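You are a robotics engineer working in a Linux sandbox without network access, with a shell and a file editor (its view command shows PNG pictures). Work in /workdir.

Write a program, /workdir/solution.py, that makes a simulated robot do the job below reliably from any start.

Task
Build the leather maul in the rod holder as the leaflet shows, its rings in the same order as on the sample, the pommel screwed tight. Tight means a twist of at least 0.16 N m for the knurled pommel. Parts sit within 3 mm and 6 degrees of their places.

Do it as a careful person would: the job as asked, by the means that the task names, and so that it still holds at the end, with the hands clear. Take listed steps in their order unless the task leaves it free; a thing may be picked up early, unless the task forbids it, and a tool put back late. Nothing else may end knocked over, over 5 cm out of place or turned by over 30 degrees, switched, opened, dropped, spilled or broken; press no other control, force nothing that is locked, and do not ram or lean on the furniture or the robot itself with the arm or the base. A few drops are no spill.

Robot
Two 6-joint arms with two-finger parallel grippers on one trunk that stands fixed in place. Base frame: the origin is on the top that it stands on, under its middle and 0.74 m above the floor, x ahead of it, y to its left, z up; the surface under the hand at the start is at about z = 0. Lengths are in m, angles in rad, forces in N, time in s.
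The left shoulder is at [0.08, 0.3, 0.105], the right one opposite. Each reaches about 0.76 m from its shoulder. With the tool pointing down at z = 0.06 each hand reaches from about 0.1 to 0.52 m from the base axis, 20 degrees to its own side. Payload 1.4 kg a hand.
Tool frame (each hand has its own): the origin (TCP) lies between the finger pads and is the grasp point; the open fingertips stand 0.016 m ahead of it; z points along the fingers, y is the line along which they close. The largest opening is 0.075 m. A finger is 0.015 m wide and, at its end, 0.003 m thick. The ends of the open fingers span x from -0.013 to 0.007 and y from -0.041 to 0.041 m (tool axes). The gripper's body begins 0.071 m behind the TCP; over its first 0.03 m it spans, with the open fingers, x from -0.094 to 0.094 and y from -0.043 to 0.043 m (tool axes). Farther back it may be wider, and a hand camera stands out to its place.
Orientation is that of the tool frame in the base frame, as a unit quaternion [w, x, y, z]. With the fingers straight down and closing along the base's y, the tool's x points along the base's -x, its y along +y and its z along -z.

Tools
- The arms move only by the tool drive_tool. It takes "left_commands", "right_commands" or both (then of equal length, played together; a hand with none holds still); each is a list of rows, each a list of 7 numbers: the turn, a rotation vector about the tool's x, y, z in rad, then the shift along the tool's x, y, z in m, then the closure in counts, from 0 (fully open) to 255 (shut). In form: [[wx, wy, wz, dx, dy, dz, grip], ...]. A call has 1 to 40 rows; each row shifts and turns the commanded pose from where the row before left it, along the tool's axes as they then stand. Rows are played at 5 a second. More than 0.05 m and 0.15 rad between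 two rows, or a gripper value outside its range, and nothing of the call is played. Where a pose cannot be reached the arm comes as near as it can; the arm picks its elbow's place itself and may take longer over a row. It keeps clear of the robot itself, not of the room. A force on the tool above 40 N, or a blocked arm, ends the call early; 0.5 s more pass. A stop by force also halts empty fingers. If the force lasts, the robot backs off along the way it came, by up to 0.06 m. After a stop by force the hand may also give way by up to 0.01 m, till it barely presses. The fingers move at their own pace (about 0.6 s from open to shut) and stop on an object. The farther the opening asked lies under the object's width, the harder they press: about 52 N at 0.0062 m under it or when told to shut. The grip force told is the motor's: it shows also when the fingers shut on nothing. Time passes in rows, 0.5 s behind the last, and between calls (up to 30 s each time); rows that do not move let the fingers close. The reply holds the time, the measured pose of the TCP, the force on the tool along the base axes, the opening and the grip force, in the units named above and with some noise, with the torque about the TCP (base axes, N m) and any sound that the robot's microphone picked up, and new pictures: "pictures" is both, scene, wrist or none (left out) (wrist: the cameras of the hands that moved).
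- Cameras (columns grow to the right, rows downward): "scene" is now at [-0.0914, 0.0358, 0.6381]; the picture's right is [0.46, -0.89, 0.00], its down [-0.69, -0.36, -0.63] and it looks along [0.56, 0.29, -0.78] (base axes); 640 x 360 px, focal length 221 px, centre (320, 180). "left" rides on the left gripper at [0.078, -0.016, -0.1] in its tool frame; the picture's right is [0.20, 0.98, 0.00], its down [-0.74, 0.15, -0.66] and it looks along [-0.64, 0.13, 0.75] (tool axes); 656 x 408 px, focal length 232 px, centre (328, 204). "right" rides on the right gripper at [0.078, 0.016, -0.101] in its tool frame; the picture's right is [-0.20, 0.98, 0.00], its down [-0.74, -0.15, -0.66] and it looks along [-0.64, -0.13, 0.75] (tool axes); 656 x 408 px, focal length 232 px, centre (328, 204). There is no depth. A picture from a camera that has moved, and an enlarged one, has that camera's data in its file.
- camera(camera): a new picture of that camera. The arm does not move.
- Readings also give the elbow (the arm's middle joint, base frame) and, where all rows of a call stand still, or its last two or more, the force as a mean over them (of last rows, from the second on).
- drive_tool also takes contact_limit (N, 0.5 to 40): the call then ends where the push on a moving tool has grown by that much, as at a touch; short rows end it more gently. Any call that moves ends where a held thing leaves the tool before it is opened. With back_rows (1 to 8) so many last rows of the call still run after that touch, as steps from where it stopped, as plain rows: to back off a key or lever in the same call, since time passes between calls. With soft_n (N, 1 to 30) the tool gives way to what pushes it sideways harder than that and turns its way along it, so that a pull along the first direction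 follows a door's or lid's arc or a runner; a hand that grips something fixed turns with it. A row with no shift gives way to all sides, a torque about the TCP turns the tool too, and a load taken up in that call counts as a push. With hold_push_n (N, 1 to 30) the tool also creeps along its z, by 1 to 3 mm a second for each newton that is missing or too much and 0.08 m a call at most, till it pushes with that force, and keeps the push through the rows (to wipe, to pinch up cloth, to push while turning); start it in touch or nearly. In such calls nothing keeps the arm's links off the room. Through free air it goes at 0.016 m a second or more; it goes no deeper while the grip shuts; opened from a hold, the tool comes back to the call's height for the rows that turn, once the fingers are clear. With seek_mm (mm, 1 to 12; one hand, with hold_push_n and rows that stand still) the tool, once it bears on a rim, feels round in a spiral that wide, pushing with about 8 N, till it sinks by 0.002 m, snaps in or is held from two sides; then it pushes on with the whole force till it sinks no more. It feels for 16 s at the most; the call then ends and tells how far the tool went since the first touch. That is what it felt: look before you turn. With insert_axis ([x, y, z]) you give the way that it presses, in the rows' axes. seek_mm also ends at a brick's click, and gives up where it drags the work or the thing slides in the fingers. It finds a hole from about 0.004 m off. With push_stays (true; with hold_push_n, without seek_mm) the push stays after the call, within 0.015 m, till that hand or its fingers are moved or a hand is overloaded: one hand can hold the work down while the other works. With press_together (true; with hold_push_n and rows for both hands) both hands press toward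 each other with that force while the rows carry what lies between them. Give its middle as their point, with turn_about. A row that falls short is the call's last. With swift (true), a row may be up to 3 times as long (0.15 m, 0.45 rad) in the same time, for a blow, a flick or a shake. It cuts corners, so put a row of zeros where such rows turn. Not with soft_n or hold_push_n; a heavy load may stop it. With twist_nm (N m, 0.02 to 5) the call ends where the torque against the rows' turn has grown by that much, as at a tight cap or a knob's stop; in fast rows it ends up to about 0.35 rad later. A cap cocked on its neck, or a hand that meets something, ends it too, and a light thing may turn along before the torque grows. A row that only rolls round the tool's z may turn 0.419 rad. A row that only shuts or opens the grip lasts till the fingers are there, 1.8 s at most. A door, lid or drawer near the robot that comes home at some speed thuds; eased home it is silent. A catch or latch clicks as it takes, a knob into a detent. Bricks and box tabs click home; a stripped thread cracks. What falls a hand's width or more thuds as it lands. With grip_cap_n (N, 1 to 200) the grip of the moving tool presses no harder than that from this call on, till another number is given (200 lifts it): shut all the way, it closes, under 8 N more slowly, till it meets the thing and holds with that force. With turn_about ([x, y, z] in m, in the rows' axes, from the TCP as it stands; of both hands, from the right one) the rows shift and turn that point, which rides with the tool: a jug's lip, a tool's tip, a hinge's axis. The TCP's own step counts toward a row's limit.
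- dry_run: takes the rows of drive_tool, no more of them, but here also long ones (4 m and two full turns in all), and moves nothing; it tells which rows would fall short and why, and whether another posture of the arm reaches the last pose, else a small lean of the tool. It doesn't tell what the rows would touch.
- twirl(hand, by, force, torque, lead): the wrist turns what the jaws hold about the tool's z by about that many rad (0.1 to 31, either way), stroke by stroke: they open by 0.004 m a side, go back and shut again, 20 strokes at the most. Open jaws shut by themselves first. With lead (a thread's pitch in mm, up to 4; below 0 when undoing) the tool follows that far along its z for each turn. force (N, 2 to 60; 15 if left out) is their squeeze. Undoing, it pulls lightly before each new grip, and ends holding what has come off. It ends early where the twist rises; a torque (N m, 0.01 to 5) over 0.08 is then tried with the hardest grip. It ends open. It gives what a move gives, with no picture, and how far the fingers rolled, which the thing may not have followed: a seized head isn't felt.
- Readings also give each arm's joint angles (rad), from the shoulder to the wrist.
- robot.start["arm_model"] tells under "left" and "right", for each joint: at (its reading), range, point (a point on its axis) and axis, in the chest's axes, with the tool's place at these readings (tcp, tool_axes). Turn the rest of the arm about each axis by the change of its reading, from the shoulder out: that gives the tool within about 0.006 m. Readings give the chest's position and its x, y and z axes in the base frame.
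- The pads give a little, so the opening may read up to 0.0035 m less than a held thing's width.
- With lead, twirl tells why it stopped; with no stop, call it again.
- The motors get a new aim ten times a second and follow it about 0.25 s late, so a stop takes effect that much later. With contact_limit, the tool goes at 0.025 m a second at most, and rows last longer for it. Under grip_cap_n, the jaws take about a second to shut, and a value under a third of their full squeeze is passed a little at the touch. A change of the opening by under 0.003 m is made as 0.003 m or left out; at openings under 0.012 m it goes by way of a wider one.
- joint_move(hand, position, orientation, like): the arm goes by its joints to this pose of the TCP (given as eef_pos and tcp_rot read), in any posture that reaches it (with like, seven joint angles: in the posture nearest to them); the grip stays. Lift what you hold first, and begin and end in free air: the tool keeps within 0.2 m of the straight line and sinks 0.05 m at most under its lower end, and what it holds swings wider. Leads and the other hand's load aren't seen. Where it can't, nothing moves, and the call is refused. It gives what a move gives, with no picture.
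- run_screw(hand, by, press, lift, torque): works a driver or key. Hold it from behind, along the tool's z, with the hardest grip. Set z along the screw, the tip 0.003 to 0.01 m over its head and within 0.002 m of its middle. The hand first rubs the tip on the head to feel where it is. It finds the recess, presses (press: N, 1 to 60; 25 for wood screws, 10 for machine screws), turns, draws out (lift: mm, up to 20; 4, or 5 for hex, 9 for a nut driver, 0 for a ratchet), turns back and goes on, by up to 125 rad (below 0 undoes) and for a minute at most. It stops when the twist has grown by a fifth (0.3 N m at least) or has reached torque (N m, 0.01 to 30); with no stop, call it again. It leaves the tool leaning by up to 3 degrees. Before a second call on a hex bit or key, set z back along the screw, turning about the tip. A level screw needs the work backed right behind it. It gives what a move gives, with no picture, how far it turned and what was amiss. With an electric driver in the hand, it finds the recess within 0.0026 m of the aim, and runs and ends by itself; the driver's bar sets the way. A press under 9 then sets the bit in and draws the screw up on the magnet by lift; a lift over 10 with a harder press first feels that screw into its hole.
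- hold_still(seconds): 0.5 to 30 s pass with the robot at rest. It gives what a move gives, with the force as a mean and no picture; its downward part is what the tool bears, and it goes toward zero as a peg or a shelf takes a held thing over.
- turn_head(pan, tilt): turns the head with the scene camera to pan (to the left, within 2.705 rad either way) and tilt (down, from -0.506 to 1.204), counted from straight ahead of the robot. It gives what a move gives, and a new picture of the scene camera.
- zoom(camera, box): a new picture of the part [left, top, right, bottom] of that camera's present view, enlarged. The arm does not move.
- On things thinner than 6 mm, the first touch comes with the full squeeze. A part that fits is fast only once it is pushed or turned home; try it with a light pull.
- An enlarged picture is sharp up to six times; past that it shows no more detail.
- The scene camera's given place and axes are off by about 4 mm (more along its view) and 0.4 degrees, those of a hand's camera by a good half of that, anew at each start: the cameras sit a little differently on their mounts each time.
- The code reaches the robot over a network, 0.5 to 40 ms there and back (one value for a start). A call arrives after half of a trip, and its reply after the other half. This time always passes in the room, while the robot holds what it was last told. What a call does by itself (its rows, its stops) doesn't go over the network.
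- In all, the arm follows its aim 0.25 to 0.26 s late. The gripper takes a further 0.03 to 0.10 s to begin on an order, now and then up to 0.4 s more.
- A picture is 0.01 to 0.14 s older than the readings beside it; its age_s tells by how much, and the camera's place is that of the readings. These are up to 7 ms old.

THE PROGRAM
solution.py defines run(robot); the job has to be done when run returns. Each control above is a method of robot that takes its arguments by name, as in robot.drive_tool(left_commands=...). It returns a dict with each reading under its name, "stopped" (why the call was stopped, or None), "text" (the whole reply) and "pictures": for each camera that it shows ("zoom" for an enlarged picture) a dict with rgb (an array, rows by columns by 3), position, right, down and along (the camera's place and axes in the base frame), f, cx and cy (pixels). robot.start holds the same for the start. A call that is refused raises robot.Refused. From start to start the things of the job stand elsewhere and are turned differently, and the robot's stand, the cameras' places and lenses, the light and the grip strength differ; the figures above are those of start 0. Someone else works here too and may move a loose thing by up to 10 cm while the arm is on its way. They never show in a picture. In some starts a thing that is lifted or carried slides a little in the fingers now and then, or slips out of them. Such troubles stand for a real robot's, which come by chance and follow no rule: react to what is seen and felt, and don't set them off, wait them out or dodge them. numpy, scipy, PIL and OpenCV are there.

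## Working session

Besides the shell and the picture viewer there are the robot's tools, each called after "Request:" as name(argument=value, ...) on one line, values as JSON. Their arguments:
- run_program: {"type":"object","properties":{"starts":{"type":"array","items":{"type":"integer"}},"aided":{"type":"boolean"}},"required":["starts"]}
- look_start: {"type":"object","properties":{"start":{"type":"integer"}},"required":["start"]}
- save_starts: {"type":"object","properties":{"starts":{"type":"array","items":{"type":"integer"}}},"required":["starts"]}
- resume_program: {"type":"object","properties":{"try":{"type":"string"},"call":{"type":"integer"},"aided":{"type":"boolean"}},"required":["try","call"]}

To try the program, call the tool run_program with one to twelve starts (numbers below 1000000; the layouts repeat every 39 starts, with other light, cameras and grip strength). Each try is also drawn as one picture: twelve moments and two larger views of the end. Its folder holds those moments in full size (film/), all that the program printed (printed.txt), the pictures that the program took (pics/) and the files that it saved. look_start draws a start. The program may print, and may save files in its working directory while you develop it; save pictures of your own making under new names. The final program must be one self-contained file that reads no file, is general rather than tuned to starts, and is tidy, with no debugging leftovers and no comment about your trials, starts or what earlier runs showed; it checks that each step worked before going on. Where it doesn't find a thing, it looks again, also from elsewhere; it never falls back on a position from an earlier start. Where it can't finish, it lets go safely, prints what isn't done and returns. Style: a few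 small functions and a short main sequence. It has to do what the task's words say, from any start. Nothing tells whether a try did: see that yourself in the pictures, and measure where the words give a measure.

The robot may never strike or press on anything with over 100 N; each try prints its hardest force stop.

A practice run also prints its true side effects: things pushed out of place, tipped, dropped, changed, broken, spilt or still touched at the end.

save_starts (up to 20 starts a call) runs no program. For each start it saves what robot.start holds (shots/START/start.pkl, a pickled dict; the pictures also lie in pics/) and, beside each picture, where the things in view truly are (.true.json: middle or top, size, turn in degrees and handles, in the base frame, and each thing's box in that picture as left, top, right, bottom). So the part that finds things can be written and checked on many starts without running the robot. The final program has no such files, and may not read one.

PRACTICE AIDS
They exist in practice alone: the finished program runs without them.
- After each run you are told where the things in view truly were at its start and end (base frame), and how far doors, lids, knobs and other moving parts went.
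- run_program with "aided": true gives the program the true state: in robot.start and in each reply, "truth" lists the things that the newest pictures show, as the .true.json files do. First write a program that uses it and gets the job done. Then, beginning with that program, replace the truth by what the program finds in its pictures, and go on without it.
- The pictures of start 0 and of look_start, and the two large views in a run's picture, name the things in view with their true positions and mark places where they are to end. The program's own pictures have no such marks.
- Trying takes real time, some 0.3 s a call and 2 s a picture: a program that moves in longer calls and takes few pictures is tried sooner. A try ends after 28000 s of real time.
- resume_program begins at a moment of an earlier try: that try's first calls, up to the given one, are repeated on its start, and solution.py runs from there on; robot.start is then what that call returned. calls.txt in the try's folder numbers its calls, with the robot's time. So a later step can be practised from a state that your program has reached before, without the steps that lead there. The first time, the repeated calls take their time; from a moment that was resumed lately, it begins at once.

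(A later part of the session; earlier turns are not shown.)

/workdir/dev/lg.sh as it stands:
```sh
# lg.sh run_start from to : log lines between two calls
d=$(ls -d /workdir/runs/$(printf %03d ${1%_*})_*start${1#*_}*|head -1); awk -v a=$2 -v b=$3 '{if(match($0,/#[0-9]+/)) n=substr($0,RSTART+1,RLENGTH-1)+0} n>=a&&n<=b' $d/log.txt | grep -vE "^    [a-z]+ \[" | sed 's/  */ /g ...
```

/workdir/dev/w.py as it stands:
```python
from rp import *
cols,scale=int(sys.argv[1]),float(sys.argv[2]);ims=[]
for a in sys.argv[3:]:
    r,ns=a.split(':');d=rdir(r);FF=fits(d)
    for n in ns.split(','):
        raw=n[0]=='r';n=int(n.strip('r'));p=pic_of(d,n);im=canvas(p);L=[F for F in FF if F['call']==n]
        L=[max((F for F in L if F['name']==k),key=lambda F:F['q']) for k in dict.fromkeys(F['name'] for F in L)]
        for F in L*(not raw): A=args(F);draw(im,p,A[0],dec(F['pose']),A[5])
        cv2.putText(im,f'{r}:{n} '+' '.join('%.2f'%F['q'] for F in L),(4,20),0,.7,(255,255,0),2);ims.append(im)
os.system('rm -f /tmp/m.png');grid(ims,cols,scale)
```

```bash
cd /workdir/dev; sh lg.sh 34_165 186 194; sh lg.sh 34_164 186 190; sh lg.sh 34_158 86 91; sh lg.sh 34_158 145 149;  sh lg.sh 34_157 598 602; python w.py 3 .7 34_157:65,307,602,757 34_158:176,181,279,712 34_165:66
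```

```text
 fit #186 r from_side tip q0.76 d [-0.09 0.04 -0.01] tilt 0.2
 fit #186 r from_side disc q0.68 d [0.46 -0.4 -0.09] tilt 0.2
 look #186 miss [0.65 -0.37 -7.69] held [7.91 -0.8 16.93]
 push #186 0.007688350223501894
 glide #187 [-0.07 -0. -0.33] [-0.8 -0.1 -0.4]
 NOTE #188 drive_tool ['heard: thud']
 jaws #188 0.075
 glide #189 [-0.68 0.73 -0.76] [0.3 -0.1 0.2]
 fit #190 s landed disc q0.59 d [-0.12 0.3 2.44] tilt 0.0
 landed #190 True
STEP 5 rawhide disc None #190 sim 248 real 343
 PICK left [147.33 403.07 0.] lean 40 heading 105 [7.75 0. 18.82]
 NOTE #191 drive_tool ["left hand out of reach approached as far as the arm can: row 22 (row 22: the arm would
TROUBLE #192 a pose is out of reach
PRINT Setback: a pose is out of reach.
 travel #193 left [317.3 258.4 587.2] [0.05 -1.46 -1.76]
 travel #194 right [314.1 -259.4 585.8] [3.22 2.85 -0.37]
 travel #186 left [314.9 255.9 586.2] [2.53 0.84 -0.96]
 travel #187 right [315.8 -257.3 586.3] [1.65 0.72 -1.1]
 fit #188 s landed disc q0.63 d [-0.18 1.24 2.08] tilt 0.0
 landed #188 True
STEP 5 rawhide disc None #188 sim 275 real 340
 PICK left [192.02 359.48 4.95] lean 48 heading -24 [7.75 0. 18.82]
 NOTE #189 drive_tool ["left hand out of reach approached as far as the arm can: row 32 (row 32: the arm would
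TROUBLE #190 a pose is out of reach
PRINT Setback: a pose is out of reach.
 travel #86 left [152.9 -30.5 73.6] [3.49 -1.47 0.79]
 fit #87 l locate disc q0.66 d [-4.98 -4.8 5.95] tilt 1.8
 glide #88 [1.59 -2.94 2.58] [1.0 1.3 -1.0]
 fit #89 l locate disc q0.63 d [-2.23 0.29 -0.07] tilt 0.1
 NOTE #90 drive_tool ["left hand out of reach approached as far as the arm can: row 2 (row 2: the arm would me
TROUBLE #91 a pose is out of reach
PRINT Setback: a pose is out of reach.
 fit #145 l locate disc q0.69 d [-5.05 -4.6 5.81] tilt 1.8
 glide #146 [1.63 -3.37 1.25] [1.2 1.3 -0.8]
 fit #147 l locate disc q0.63 d [-2.21 -0.05 0.19] tilt 0.0
 NOTE #148 drive_tool ["left hand out of reach approached as far as the arm can: row 3 (row 3: the arm would m
TROUBLE #149 a pose is out of reach
PRINT Setback: a pose is out of reach.
 nudge #600 [0.46 0.56 3.04]
 fit #601 r see_held ring q0.76 d [0.03 -0.11 -0.2] tilt 0.1
 fit #601 r look tip q0.54 d [0.09 -1.33 -0.55] tilt 0.3
 fit #602 l from_side tip q0.84 d [-0. 0.05 -0.13] tilt 0.3
 fit #602 l from_side ring q0.00 d [0. 0. 0.] tilt 0.0
TROUBLE #602 the leather ring from the side cannot be made out
```

View /tmp/m.png

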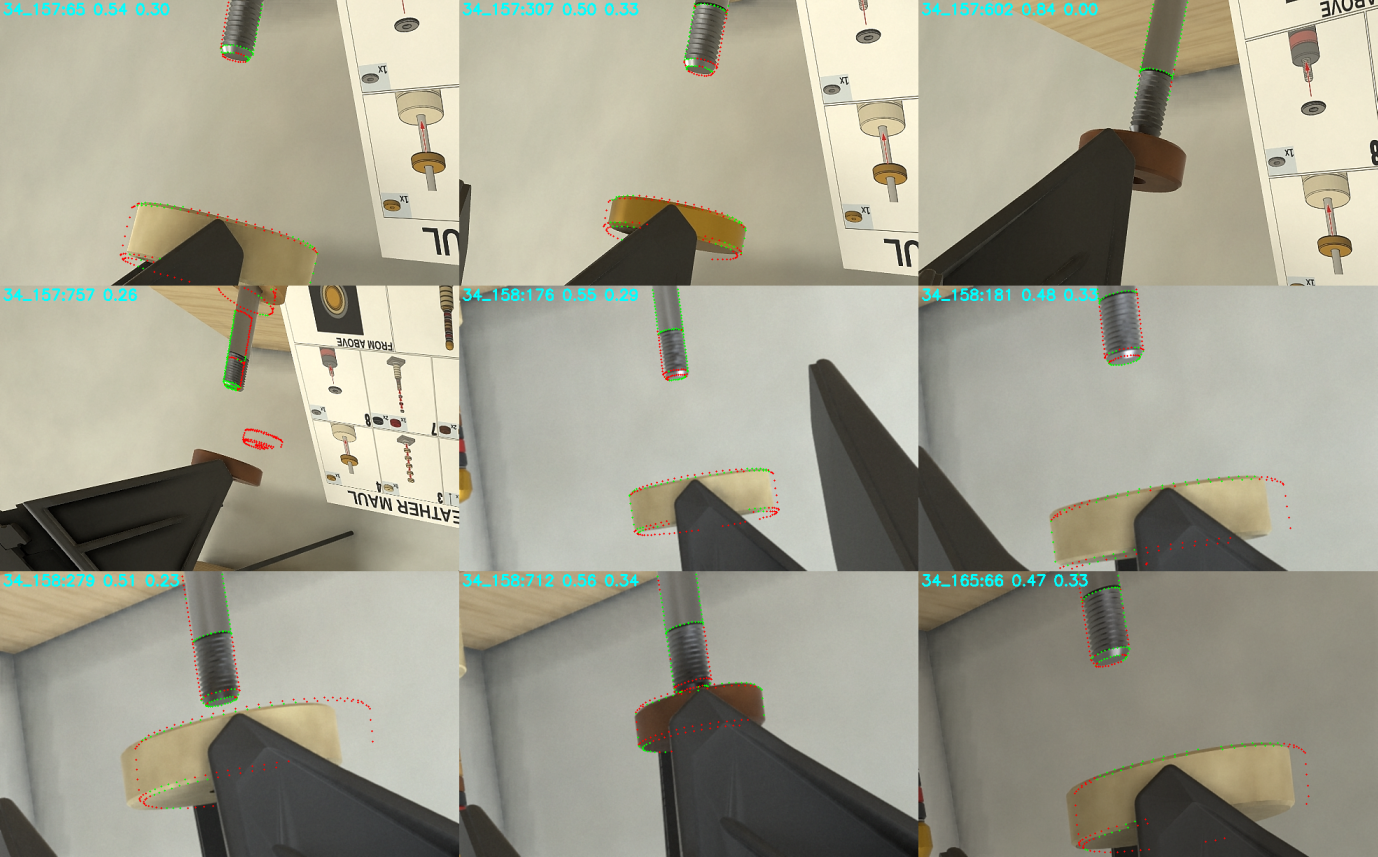

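```bash
cd /workdir; ls; wc -l src/*.py
```

```text
__pycache__
dev
pics
runs
shots
solution.py
src
start0
   91 src/10_geometry.py
  259 src/20_outline.py
   83 src/25_parts.py
  233 src/30_arm.py
  246 src/40_survey.py
  172 src/50_bench.py
  117 src/55_plan.py
  140 src/60_pick.py
  171 src/70_fit.py
    4 src/80_screw.py
   96 src/90_main.py
 1612 total
```

```bash
cd /workdir; cat src/10_geometry.py src/20_outline.py
```

```text
"""Builds the leather maul: rod, discs, collar, rings in the sample's order, washer, pommel."""
import itertools
from contextlib import suppress
from dataclasses import dataclass, field

import cv2
import numpy as np
from scipy import ndimage
from scipy.linalg import block_diag
from scipy.spatial import distance
from scipy.spatial.transform import Rotation

UP = np.array([0., 0., 1.])
FLAT = np.array([1., 1., 0.])
DEG = np.pi / 180
MM = 1e-3


class Trouble(Exception):
    """A step did not work."""


class Stopped(Trouble):
    """A move was cut short."""


# ---------------------------------------------------------------- geometry

def norm(v):
    return np.linalg.norm(v, axis=-1)


def unit(v):
    return v / np.maximum(norm(v), 1e-12)[..., None]


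def turn(vector):
    return Rotation.from_rotvec(vector).as_matrix()


def turn_vector(matrix):
    return Rotation.from_matrix(matrix).as_rotvec()


def angle(a, b):
    return np.arctan2(norm(np.cross(a, b)), a @ b)


def align(a, b):
    """The smallest turn that takes direction a to direction b."""
    return turn(unit(np.cross(a, b)) * angle(a, b))


def circle(angles):
    return np.stack([np.cos(angles), np.sin(angles), np.zeros_like(angles)], -1)


def leeway(direction, along, across):
    """Freedom to shift by so much along a direction, and so much across it."""
    return across * np.eye(3) + (along - across) * np.outer(unit(direction), unit(direction))


def pointing(heading, lean):
    """Tool axes with level jaws and the fingers leaning from straight down toward a heading."""
    return turn(UP * heading) @ turn([0, np.pi - lean, 0])


@dataclass
class Pose:
    p: np.ndarray
    R: np.ndarray = field(default_factory=lambda: np.eye(3))

    def __matmul__(self, other):
        if isinstance(other, Pose):
            return Pose(self @ other.p, self.R @ other.R)
        return self.p + np.asarray(other) @ self.R.T

    def __add__(self, shift):
        return Pose(self.p + shift, self.R)

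    @property
    def inverse(self):
        return Pose(-self.p @ self.R, self.R.T)

    @property
    def axis(self):
        return self.R[:, 2]

    def turned(self, R, about):
        return Pose(about + R @ (self.p - about), R @ self.R)


# ---------------------------------------------------------------- shapes and their outlines in a picture

@dataclass
class Solid:
    """A convex body round the z axis: (radius, height) pairs in mm, from the bottom up."""
    profile: list
    sides: int = 0
    bore: float = 0.

    def __post_init__(self):
        self.r, self.z = np.array(self.profile, float).T * MM

    def hides(self, points, eye):
        """Which points lie behind it, all in its own frame."""
        ray = eye - points
        behind = np.zeros(len(points), bool)
        inner = np.cos(np.pi / self.sides) if self.sides else 1
        for r, low, high in zip((self.r[1:] + self.r[:-1]) / 2 * inner, self.z, self.z[1:]):
            enter, leave = np.clip(np.sort([(z - points[:, 2]) / ray[:, 2] for z in (low, high)], 0), 1e-3, 1)
            nearest = np.clip(-(points * ray * FLAT).sum(1) / norm(ray * FLAT) ** 2, enter, leave)
            behind |= (enter < leave) & (norm((points + nearest[:, None] * ray) * FLAT) < r - .1 * MM)
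        return behind

    def distance(self, points):
        out, up = norm(points * FLAT) - self.r.max(), np.maximum(self.z[0] - points[..., 2], points[..., 2] - self.z[-1])
        return np.hypot(out.clip(0), up.clip(0)) + np.maximum(out, up).clip(None, 0)

    def corners(self):
        return (self.r[:, None, None] * self.rim(24)[0] + self.z[:, None, None] * UP).reshape(-1, 3)

    def rim(self, count):
        """Points round a rim of radius one, and the outward directions there."""
        out = circle((np.arange(count) + .5) * 2 * np.pi / count)
        if not self.sides:
            return out, out
        face = circle((np.arange(count) * self.sides // count + .5) * 2 * np.pi / self.sides)
        return out * np.cos(np.pi / self.sides) / (out * face).sum(1)[:, None], face

    def edges(self, eye):
        """Points on the edges that can be seen from the eye, and the edges' directions."""
        count = 6 * round(65 * self.r.max() ** .5)
        normals = np.vstack([[0, -1], unit(np.c_[np.diff(self.z), -np.diff(self.r)]), [0, 1]])
        rim, out = self.rim(count)
        along, found = np.cross(UP, out), []
        for k, (r, z) in enumerate(zip(self.r, self.z)):
            points = r * rim + z * UP
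            below, above = (((eye - points) * (n[0] * out + n[1] * UP)).sum(1) > 0 for n in normals[k:k + 2])
            seen = below | above if normals[k] @ normals[k + 1] < .91 else below ^ above
            found.append((points[seen], along[seen]))
        for z, facing in ((self.z[0], eye[2] < self.z[0]), (self.z[-1], eye[2] > self.z[-1])):
            if self.bore and facing:
                found.append(((self.bore * MM * rim + z * UP)[::2], along[::2]))
        for k, n in enumerate(normals[1:-1]):
            for side in self.flanks(eye, k, n):
                ends = self.r[k:k + 2, None] * side + self.z[k:k + 2, None] * UP
                number = min(int(norm(ends[1] - ends[0]) / self.r.max() * count / 8), count)
                points = np.linspace(*ends, number + 2)[1:-1]
                found.append((points, np.tile(unit(ends[1] - ends[0]), (number, 1))))
        return [np.vstack(column) for column in zip(*found)]

    def flanks(self, eye, k, normal):
        """Directions from the axis to the upright edges of the k-th band."""
        if self.sides:
            corners = np.arange(self.sides) * 2 * np.pi / self.sides
            front = circle(corners + np.pi / self.sides) @ eye > self.r[k] * np.cos(np.pi / self.sides)
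            return circle(corners[front | np.roll(front, 1)])
        cosine = (self.r[k] - normal[1] * (eye[2] - self.z[k]) / normal[0]) / norm(eye * FLAT)
        return circle(np.arctan2(eye[1], eye[0]) + np.arccos(cosine) * np.array([-1, 1])) if abs(cosine) < 1 else []


@dataclass
class Slab:
    """A box, in mm, known by the outline of its top."""
    length: float
    width: float
    height: float

    def hides(self, points, eye):
        top = UP * self.height * MM
        crossing = points + (eye - points) * (top - points)[:, 2:] / (eye - points)[:, 2:]
        return (points[:, 2] < top[2] - MM) & (self.distance(crossing) < 1e-6)

    def distance(self, points):
        out = abs(points - UP * self.height / 2 * MM) - np.array([self.length, self.width, self.height]) / 2 * MM
        return norm(out.clip(0)) + out.max(-1).clip(None, 0)

    def corners(self):
        top = np.array([[1, 1, 2], [-1, 1, 2], [-1, -1, 2], [1, -1, 2]]) * [self.length, self.width, self.height] / 2 * MM
        return np.vstack([top, top * FLAT])

    def edges(self, eye, count=30):
        starts = self.corners()[:4]
        ends = np.roll(starts, 1, 0)
        return np.linspace(starts, ends, count + 2)[1:-1].reshape(-1, 3), np.tile(unit(ends - starts), (count, 1))


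@dataclass
class Placed:
    """A solid at some pose, as a piece of a larger shape."""
    solid: Solid
    pose: Pose

    def hides(self, points, eye):
        return self.solid.hides(self.pose.inverse @ points, self.pose.inverse @ eye)

    def edges(self, eye):
        points, along = self.solid.edges(self.pose.inverse @ eye)
        return self.pose @ points, along @ self.pose.R.T


def annulus(radius, height, bore):
    return [Solid([(radius - 1, 0), (radius, 1), (radius, height - 1), (radius - 1, height)], bore=bore)]


class Picture:
    def __init__(self, data):
        self.rgb, self.f, self.centre = data["rgb"], data["f"], np.array([data["cx"], data["cy"]])
        self.pose = Pose(np.array(data["position"]), np.array([data["right"], data["down"], data["along"]]).T)
        self.size = np.array(self.rgb.shape[1::-1])
        self.lab = cv2.cvtColor(self.rgb.astype("f4") / 255, cv2.COLOR_RGB2Lab)
        self.smooth, self.grains = cv2.GaussianBlur(self.lab, (0, 0), 1), {}

    def grain(self, blur):
        """The doubled direction of the edge through each pixel, as a complex number that shrinks for faint edges."""
        if blur not in self.grains:
            image = cv2.GaussianBlur(self.lab, (0, 0), blur)
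            right, down = (cv2.Sobel(image, -1, k, 1 - k, scale=blur / 8) for k in (1, 0))
            self.grains[blur] = ((down - 1j * right) ** 2).sum(2) / ((right ** 2 + down ** 2).sum(2) + 1.5)
        return self.grains[blur]

    def project(self, points):
        local = self.pose.inverse @ points
        return self.centre + self.f * local[..., :2] / np.maximum(local[..., 2:], MM)

    def ray(self, pixel):
        return unit(self.pose.R @ np.r_[pixel - self.centre, self.f])

    def spot(self, pixel, height):
        ray = self.ray(pixel)
        return self.pose.p + ray * (height - self.pose.p[2]) / ray[2]

    def shows(self, pixels, border=3):
        return ((pixels > border) & (pixels < self.size - border)).all(-1)


def sample(image, pixels):
    flat = (pixels.reshape(-1, 2) - .5).astype("f4")
    rows = np.vstack([flat, np.zeros((-len(flat) % 512, 2), "f4")]).reshape(-1, 512, 2)
    values = cv2.remap(image, rows, None, cv2.INTER_LINEAR, borderMode=cv2.BORDER_REPLICATE)
    return values.reshape(rows.size // 2, -1)[:len(flat)].reshape(pixels.shape[:-1] + image.shape[2:])


def hidden(points, eye, shape, pose):
    return np.any([np.zeros(len(points))] + [solid.hides(pose.inverse @ points, pose.inverse @ eye) for solid in shape], 0)


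def outline(picture, shape, pose, covers, border=3):
    """A shape's visible edge points in its own frame, and the edges' directions in the picture."""
    eye, found = pose.inverse @ picture.pose.p, []
    for solid in shape:
        points, along = solid.edges(eye)
        free = ~np.any([other.hides(points, eye) & (other is not solid) for other in shape], 0)
        found.append((points[free], along[free]))
    points, along = (np.vstack(column) for column in zip(*found))
    pixels = picture.project(pose @ points)
    keep = picture.shows(pixels, border)
    for cover in covers:
        keep &= ~hidden(pose @ points, picture.pose.p, *cover)
    return points[keep], unit(picture.project(pose @ (points + .1 * MM * along)) - pixels)[keep]


def nearest_edges(image, pixels, along, reach):
    """How far across each outline point the nearest clear edge lies, and how clear it is."""
    steps = np.arange(-reach - 1.5, reach + 1.6, .5)
    lines = pixels[:, None] + steps[:, None] * (along[:, ::-1] * [1, -1])[:, None]
    values = sum(sample(image, lines + k * along[:, None]) for k in (-2, 0, 2)) / 3
    slope = norm(values[:, 4:] - values[:, :-4])
    left, middle, right = slope[:, :-2], slope[:, 1:-1], slope[:, 2:]
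    peaks = middle * ((middle >= left) & (middle > right))
    best = np.arange(len(pixels)), (peaks * np.exp(-.5 * (steps[3:-3] / reach) ** 2)).argmax(1)
    shift = .25 * (left - right)[best] / np.minimum((left + right - 2 * middle)[best], -1e-6)
    return steps[3:-3][best[1]] + np.clip(shift, -.5, .5), peaks[best] ** 2 / (peaks[best] ** 2 + 9)


class Match:
    """A shape's outline in a picture, at poses that are given as steps of a spread from a guess."""

    def __init__(self, picture, shape, guess, spread, covers):
        self.picture, self.shape, self.guess, self.spread, self.covers = picture, shape, guess, spread, covers

    def pose(self, x):
        return Pose(self.guess.p + (x @ self.spread)[:3], turn((x @ self.spread)[3:]) @ self.guess.R)

    def outline(self, x):
        return outline(self.picture, self.shape, self.pose(x), self.covers)

    def pixels(self, points, xs):
        moves = xs @ self.spread
        return self.picture.project(self.guess.p + moves[:, None, :3] + points @ self.guess.R.T @ turn(-moves[:, 3:]))

    def slopes(self, points, along, x):
        """How far each step of the spread moves the outline across itself."""
        at = self.pixels(points, np.vstack([x, x + np.eye(len(x)) * 1e-3]))
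        return ((at[1:] - at[0]) * along[:, ::-1] * [1, -1]).sum(2) / 1e-3

    def search(self):
        """A few rough matches: many guesses are improved side by side, on an ever sharper picture."""
        random, count = np.random.default_rng(0), len(self.spread)
        xs, best = 1.3 * random.normal(size=(1500, count)), np.zeros(count)
        for share in (1, 1, .7, .5, .35, .25, .15, .1):
            points, along = self.outline(best)
            if len(points) < 12:
                return []
            blur = np.clip(round(share * np.median(norm(self.slopes(points, along, best).T)) / 8), 1, 4)
            at = self.pixels(points, xs)
            agreement = sample(self.picture.grain(blur)[..., None].view("f4"), at) * ((along @ [[1], [1j]]) ** 2).view(float)
            scores = (agreement.sum(2) * self.picture.shows(at)).mean(1) - .006 * (xs ** 2).sum(1)
            kept = np.argsort(-scores)[:24] if len(xs) > 1000 else scores.reshape(-1, 24).argmax(0) * 24 + np.arange(24)
            kept = xs[kept[np.argsort(-scores[kept])]]
            pulls = kept[random.integers(12, size=(2, 15, 24))]
            moves = (pulls[0] - pulls[1] + share * .3 * random.normal(size=(15, 24, count))) * random.random((15, 24, 1))
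            xs, best = np.vstack([kept, *(kept + moves)]), kept[0]
        at = self.pixels(points, kept)
        return [x for k, x in enumerate(kept) if all(norm(at[k] - other).max() > 6 for other in at[:k])][:3]

    def refine(self, x):
        """The match that a rough one leads to, and the share of the outline that meets edges there."""
        for reach in (6, 4, 3, 2, 2):
            points, along = self.outline(x)
            if len(points) < 12:
                return x, 0.
            offset, clear = nearest_edges(self.picture.smooth, self.pixels(points, x[None])[0], along, reach)
            jacobian, step = self.slopes(points, along, x), np.zeros_like(x)
            for _ in range(6):
                miss = offset - step @ jacobian
                weighted = jacobian * clear / (1 + (3 * miss / reach) ** 2)
                step = np.linalg.solve(weighted @ jacobian.T + np.eye(len(x)), weighted @ offset - x)
            x = x + step
        return x, float((clear / (1 + (miss / 1.2) ** 4)).mean())


def fit(picture, shape, guess, shift, tilt=0., spin=0., covers=()):
    """The pose near the guess at which the shape's outline meets the picture's edges, and the share that does."""
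    spread = block_diag(shift * np.eye(3) if np.ndim(shift) < 2 else shift, guess.R * [*np.broadcast_to(tilt, 2), spin])
    match = Match(picture, shape, guess, spread[:, spread.any(0)].T, covers)
    found = [match.refine(x) for x in match.search()] or [(np.zeros(len(match.spread)), 0.)]
    x, quality = max(found, key=lambda pair: pair[1] - .005 * pair[0] @ pair[0])
    return match.pose(x), quality


def certain(found, name, least=.35):
    """The pose of a match, if it is good enough."""
    pose, quality = found
    if quality < least:
        raise Trouble(f"the {name} cannot be made out")
    return pose
```

```bash
cd /workdir; cat src/25_parts.py src/30_arm.py
```

```text
# ---------------------------------------------------------------- the things of the job

def unlike(colours, tint):
    """How far colours lie from a tint, allowing for a white sheen on it."""
    off, sheen = colours - np.float32(tint), np.float32([-.1, -.2, 0]) - np.float32(tint)
    return norm(off - (off @ sheen / (sheen @ sheen)).clip(0, .35)[..., None] * sheen)


@dataclass(eq=False)
class Kind:
    """A kind of thing. Its origin is the middle of its underside."""
    name: str
    shape: list
    tints: list = ()
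    weight: float = 0.
    count: int = 1
    squeeze: float = 20.

    def __post_init__(self):
        corners = np.vstack([solid.corners() for solid in self.shape])
        self.radius, self.height = norm(corners * FLAT).max(), corners[:, 2].max()
        self.waist = norm(self.shape[-1].corners() * FLAT).max()

    def off_colour(self, colours):
        return np.min([unlike(colours, tint) for tint in self.tints], 0)


@dataclass(eq=False)
class Thing:
    kind: Kind
    pose: Pose
    colour: object = None
    quality: float = 1.

    @property
    def middle(self):
        return self.pose @ (UP * self.kind.height / 2)

    @property
    def corners(self):
        return self.pose @ np.vstack([solid.corners() for solid in self.kind.shape])

    def distance(self, points):
        local = self.pose.inverse @ points
        return np.min([solid.distance(local) for solid in self.kind.shape], 0)


STEEL = [(-.1, -.2, -.18)]
BRASS = [(.15, .75, -.17), (.15, .6, -.24), (.08, .5, -.03)]
LEATHERS = {"black": (-.11, -.25, -.34), "red": (.85, -.18, -.36), "brown": (.25, .08, -.26), "tan": (.11, .18, -.04)}
DOME = [(15, 0), (18, 3.2), (18, 17.5), (14.6, 23.5), (13.5, 24.5), (7, 27), (.5, 28.3)]
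ROD = Kind("rod", [Solid([(13.8, 0), (13.8, 10)], sides=6), Solid([(26, 10), (26, 15)]), Solid([(5, 15), (5, 226.2), (4, 228)])],
           STEEL, 2.5, squeeze=200)
DISC = Kind("rawhide disc", annulus(28, 16, 5.5), [(-.03, .01, .02)], .5, 5)
COLLAR = Kind("brass collar", annulus(21, 9, 5.5), BRASS, 1.)
RING = Kind("leather ring", annulus(16.5, 10.5, 5.5), list(LEATHERS.values()), .1, 10)
WASHER = Kind("steel washer", annulus(15, 3, 5.5), STEEL, .15)
POMMEL = Kind("pommel", [Solid(DOME)], BRASS, 1.5)
PARTS = [ROD, DISC, COLLAR, RING, WASHER, POMMEL]
STAND = Kind("wooden stand", annulus(23, 12, 15), [(.16, .18, -.12)])
HOLDER = Kind("rod holder", [Slab(120, 120, 18), Solid([(34, 18), (34, 32)])])
MAT = Kind("mat", [Slab(220, 260, 9)])
LEAFLET = Kind("leaflet", [Slab(304, 425, 0)])
SAMPLE = Kind("sample", [Solid([(28, 35), (28, 115)]), Solid([(21, 115), (21, 124)]), Solid([(16.5, 124), (16.5, 229)]),
                         Solid([(r, z + 232) for r, z in DOME])])
PEDESTAL = Kind("pedestal", [Slab(100, 100, 30)], [(.22, .2, -.15)])
POST = Thing(Kind("camera post", [Solid([(55, 0), (55, 30)]), Solid([(30, 30), (30, 450)])]), Pose(np.array([-.07, 0, 0])))
PLATES = [Thing(Kind("base plate", [Slab(74, 214, 5)]), Pose(np.array([.06, y, 0]))) for y in (-.3, .3)]
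SOCKET = [Solid([(14.3, 31.9), (14.3, 32)], sides=6)]
TIP = [Solid([(5, -50), (5, -18.4)]), Solid([(4.98, -18.4), (4.98, -1.85), (4, 0)])]


@dataclass
class Fingers:
    """Both fingers in the tool's frame, for what they hide."""
    width: float
    middle: float

    def hides(self, points, eye):
        x, y, z = (points + unit(eye - points) * np.arange(0, .05, .002)[:, None, None]).T
        back, out = .016 - z, abs(y - self.middle) - self.width / 2
        return ((back > 0) & (x < .008) & (x > -.008 - 1.15 * back) & (out > -.0007) & (out < .004 + .35 * back)).any(1)

# ---------------------------------------------------------------- the arms

JOINTS = [0, 1, 3, 4, 5, 6]
SQUARE = np.array([0, 0, 90, 90, 90, 0]) * DEG
PARKED = np.array([0, -38, 97, 6, 90, 80]) * DEG
FRICTION = np.array([1.1, 1.2, 1.3, 2., 1.4, 1.3]) * DEG
STIFFNESS = np.array([80., 80., 80., 10., 10., 10.])
WIDEST = 75 * MM
LINK_BALLS = [[(60, 20, 40), (60, 55, 40), (78, 100, 48)],
              [(80, 160, 36), (80, 200, 32), (80, 240, 32), (80, 280, 34), (80, 320, 40), (80, 369, 56)],
              [(100, 415, 55), (150, 429, 44), (195, 429, 34), (235, 429, 32), (275, 429, 34)],
              [(325, 429, 42), (365, 405, 40), (360, 355, 40)],
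              [(325, 355, 35)]]


class Arm:
    """Kinematics of one arm, its readings, and the pose that it was last told."""

    def __init__(self, robot, hand):
        self.robot, self.hand = robot, hand
        model, chest = robot.start["arm_model"][hand], robot.start["chest position"]
        self.zero, self.range, self.axes = (np.array(model[key])[JOINTS] for key in ("at", "range", "axis"))
        self.pivots = np.array(model["point"])[JOINTS] + chest
        self.tool = Pose(np.add(model["tcp"], chest), Rotation.from_matrix(np.transpose(model["tool_axes"])).as_matrix())
        self.pivots, self.axes, self.tool, self.zero = *self.joints(SQUARE), self.forward(SQUARE), SQUARE
        self.read(robot.start)
        self.told, self.opening, self.held, self.refuge = self.pose, WIDEST, None, None
        self.view = Picture(robot.start["pictures"][hand])
        self.mount = self.pose.inverse @ self.view.pose
        self.bear(self.q)

    def links(self, q):
        """Turn and shift of each link from the square posture, for one posture or many."""
        R, t, turns, shifts = np.eye(3), np.zeros(3), [], []
        for pivot, axis, change in zip(self.pivots, unit(self.axes), (q - self.zero).T):
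            step = turn(change[..., None] * axis)
            R, t = R @ step, t + (R @ (pivot - step @ pivot)[..., None])[..., 0]
            turns.append(R)
            shifts.append(t)
        return np.array(turns), np.array(shifts)

    def joints(self, q):
        R, t = self.links(q)
        return np.einsum("kij,kj->ki", R, self.pivots) + t, np.einsum("kij,kj->ki", R, self.axes)

    def forward(self, q):
        R, t = self.links(q)
        return Pose(t[-1], R[-1]) @ self.tool

    def hand_balls(self, opening, held=None):
        """Balls (x, y, z, radius) in the tool's frame round the fingers, the gripper, the camera and what is held."""
        balls = [(x, side * (opening / 2 / MM + r - 1), 16 - back, r) for side in (-1, 1)
                 for back, r in ((3, 3), (12, 4), (26, 7), (45, 11), (65, 14)) for x in np.linspace(8 - r, 1.5 * r - 8 - 1.15 * back, 3)]
        balls += [(x, y, -83, 20) for x in (-8, -45, -78) for y in (-25, 25)]
        balls += [(-44, 0, -120, 33), (-44, 0, -160, 33), (40, 0, -122, 15), (85, -16 * np.sign(self.pivots[0, 1]), -112, 22)]
        balls = np.array(balls) * MM
        balls[:, 3] += .06 * norm(balls[:, :3])
        for solid in held.kind.shape if held else ():
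            low, high, r = solid.z[0], solid.z[-1], solid.r.max()
            small = min(r, (high - low) / 2)
            points = circle(np.arange(10) * .63) * (r - small) + np.linspace(low + small, high - small, 10)[:, None] * UP
            balls = np.vstack([balls, np.c_[held.pose @ points, np.full(10, small)]])
        return balls

    def body(self, qs, opening, held=None):
        """Middles of balls round the whole arm for some postures, their radii, and the links that they ride on."""
        arm = [(k, x * MM, self.pivots[0, 1], z * MM, (r + 2 * k) * MM) for k, link in enumerate(LINK_BALLS) for x, z, r in link]
        hand = self.hand_balls(opening, held)
        balls = np.vstack([arm, np.c_[np.full(len(hand), 5), self.tool @ hand[:, :3], hand[:, 3]]])
        links = balls[:, 0].astype(int)
        R, t = self.links(np.atleast_2d(qs))
        return np.einsum("knij,kj->nki", R[links], balls[:, 1:4]) + t[links].swapaxes(0, 1), balls[:, 4], links

    def jacobian(self, q, point):
        pivots, axes = self.joints(q)
        return np.c_[np.cross(axes, point - pivots), axes].T

    def solve(self, pose, spare=2 * DEG):
        """The posture for a pose of the tool, or None."""
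        base, shoulder, elbow, bend = self.pivots[:4]
        centre = np.r_[self.pivots[5, :2], self.pivots[4, 2]]
        motion = pose @ self.tool.inverse
        wrist = motion @ centre - base
        heading = np.arctan2(wrist[1], wrist[0])
        pitch, side, roll = Rotation.from_matrix(turn(-UP * heading) @ motion.R).as_euler("YXZ")
        reach = base + wrist @ turn(UP * heading) - turn([0, pitch, 0]) @ (centre - bend) - shoulder
        upper, fore, reach = (v[0] + 1j * v[2] for v in (elbow - shoulder, bend - elbow, reach))
        cosine = (abs(reach) ** 2 - abs(upper) ** 2 - abs(fore) ** 2) / (2 * abs(upper * fore))
        if abs(cosine) > .98 or norm(wrist * FLAT) < .05:
            return None
        fold = np.angle(fore / upper) + np.arccos(cosine)
        swing = np.angle((upper + fore * np.exp(-1j * fold)) / reach)
        signs = np.sign(self.axes[range(6), [2, 1, 1, 1, 0, 2]])
        q = SQUARE + signs * [heading, swing, fold, pitch - swing - fold, side, roll]
        return q if (q > self.range[:, 0] + spare).all() and (q < self.range[:, 1] - spare).all() else None

    def bearing(self, point):
        return np.arctan2(*(point - self.pivots[0])[1::-1])

    def read(self, reply):
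        w, x, y, z = reply[self.hand + "_tcp_rot"]
        self.pose = Pose(np.array(reply[self.hand + "_eef_pos"]), Rotation.from_quat([x, y, z, w]).as_matrix())
        self.q = np.array(reply[self.hand + "_joint angles"])[JOINTS]
        self.width, self.reply = reply[self.hand + "_gripper_width"], reply

    def bear(self, q):
        """Sets how far a command has to lead each joint, either way, before it moves with its load in this posture."""
        sag = self.jacobian(q, self.forward(q).p)[2] * (self.held.kind.weight if self.held else 0) / STIFFNESS
        self.lead = np.array([sag - FRICTION, sag + FRICTION])

    def drive(self, poses, step=.045, **options):
        """Moves straight from pose to pose."""
        rows = []
        for pose in poses:
            shift, spin = pose.p - self.told.p, turn_vector(self.told.R.T @ pose.R)
            count = int(max(norm(shift) / step, norm(spin) / min(3.1 * step + .06, .14))) + 1
            for k in range(count):
                row = np.r_[spin, shift @ self.told.R @ turn(spin * k / count)] / count
                rows.append([*row.tolist(), round(255 * (1 - self.opening / WIDEST))])
            self.told = pose
        for first in range(0, len(rows), 40):
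            self.read(self.robot.drive_tool(**{self.hand + "_commands": rows[first:first + 40]}, **options))
            reason = self.reply["stopped"] or "out of reach" in self.reply["text"] and "a pose is out of reach"
            if reason and "blocked" in reason and first + 40 >= len(rows) and norm(self.told.p - self.pose.p) < .035:
                self.jump(self.told)
            elif reason:
                self.jump(self.pose)
                raise Stopped(reason)

    def sweep(self, start, goal):
        """Postures, a row apart, on the way that is straight in the joints."""
        R, t = (v[-1] for v in self.links(np.linspace(start, goal, 9)))
        reach = norm(np.diff(R @ self.tool.p + t, axis=0)).max() / .04
        spin = norm(turn_vector(R[1:] @ R[:-1].transpose(0, 2, 1))).max() / .13
        return list(np.linspace(start, goal, int(8 * max(reach, spin)) + 2)[1:])

    def jump(self, pose):
        """A short move after which the commanded pose is known again."""
        q, self.told = np.insert(self.q, 2, 0).tolist(), self.pose
        orientation = np.roll(Rotation.from_matrix(pose.R).as_quat(), 1).tolist()
        self.read(self.robot.joint_move(hand=self.hand, position=pose.p.tolist(), orientation=orientation, like=q))
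        self.told = pose

    def follow(self, qs, step=.045, **options):
        """Goes through postures closely: each joint's command leads by what its load and its friction take."""
        ways = (np.diff([self.q, *qs], axis=0) / (.1 * step)).clip(-1, 1)
        leads = self.lead.mean(0) + .7 * FRICTION * ways
        commands = np.array([*(qs + leads), qs[-1] + leads[-1], qs[-1] + self.lead.mean(0)])
        self.drive([self.forward(q) for q in commands.clip(*(self.range + [.01, -.01]).T)], **options)

    def glide(self, poses, step=.012, **options):
        """Follows straight lines from pose to pose."""
        path = [self.pose]
        for goal in poses:
            start = path[-1]
            shift, spin = goal.p - start.p, turn_vector(goal.R @ start.R.T)
            shares = np.linspace(0, 1, int(max(norm(shift), .1 * norm(spin)) / step) + 2)[1:]
            path += [Pose(start.p + share * shift, turn(share * spin) @ start.R) for share in shares]
        qs = [self.solve(pose, 0) for pose in path]
        if any(q is None for q in qs):
            raise Trouble("a pose is out of reach")
        self.follow(np.array(qs[1:]) + self.q - qs[0], step, **options)

    def nudge(self, goal, point, slack, tries=5, step=.008):
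        """Brings a point of the tool to its place at the goal, in pulses that break the joints' friction."""
        for _ in range(tries):
            miss = np.r_[goal @ point - self.pose @ point, turn_vector(goal.R @ self.pose.R.T)] / slack
            change = fewest_joints(self.jacobian(self.q, self.pose @ point) / np.c_[slack], miss)
            if abs(miss).max() < 1 or not change.any():
                return
            start, way, middle = self.q, np.sign(change), self.lead.mean(0)
            lead = np.choose(way.astype(int) + 1, [self.lead[0], middle, self.lead[1]])
            push = change + lead + way * np.minimum(.6 * abs(change), abs(lead - middle) / 2)
            ramp = np.linspace(lead, change + lead, int(norm(goal @ point - self.pose @ point) / step) + 2)[1:-1]
            self.drive([self.forward(start + q) for q in (*ramp, push, change + middle)])
            went = self.q - start
            stuck = way * np.clip(abs(change), .004, .01)
            self.lead += [way < 0, way > 0] * np.where(abs(went) < .0008, stuck, np.clip((change - went) / 2, -.006, .006))

    def press(self, way, force, seconds, **options):
        """Creeps one way until the tool bears with a force."""
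        rows = [[0, 0, 0, 0, 0, 0, round(255 * (1 - self.opening / WIDEST))]] * round(5 * seconds)
        options.update({self.hand + "_commands": rows}, hold_push_n=force, insert_axis=(way @ self.pose.R).tolist())
        self.read(self.robot.drive_tool(**options))
        self.jump(self.pose)

    def jaws(self, opening, **options):
        self.opening = min(opening, WIDEST)
        self.drive([self.told], **options)

    def fingers(self):
        """The fingers, as a cover."""
        return [Fingers(self.width, (self.held.pose @ (UP * self.held.kind.waist))[1] if self.held else 0)], self.pose

    def balls(self, q):
        points, radii, _ = self.body(q, self.opening)
        return Balls(points[0][radii > .012], radii[radii > .012])

    def look(self, point, zoom):
        """An enlarged picture of a point from the hand's camera."""
        self.view.pose = self.pose @ self.mount
        return enlarge(self.robot, self.hand, self.view, self.view.project(point), zoom)


@dataclass(eq=False)
class Balls:
    """An arm's bulk."""
    middles: np.ndarray
    radii: np.ndarray

    def distance(self, points):
        return (distance.cdist(points.reshape(-1, 3), self.middles) - self.radii).min(1).reshape(points.shape[:-1])

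    def hides(self, points, eye):
        return self.distance(np.linspace(points, eye + .06 * unit(points - eye), 40)).min(0) < -.005


def fewest_joints(jacobian, miss):
    """A change of few joints that mends most of the miss."""
    damping = (.03 if abs(miss[3:]).max() < 1 else .0005) * (jacobian ** 2).sum(0)
    used = np.array(list(itertools.product((0, 1), repeat=6)))
    parts = jacobian * used[:, None]
    changes = np.linalg.solve(parts.transpose(0, 2, 1) @ parts + np.diag(damping), (miss @ parts)[..., None])[..., 0]
    costs = norm(miss - changes @ jacobian.T) ** 2 + (used * 1e-4 + changes ** 2) @ damping
    return changes[1:][costs[1:].argmin()]


def enlarge(robot, camera, view, pixel, zoom):
    half = view.size / zoom / 2
    middle = np.clip(pixel, half, view.size - half)
    return Picture(robot.zoom(camera=camera, box=np.r_[middle - half, middle + half].tolist())["pictures"]["zoom"])
```

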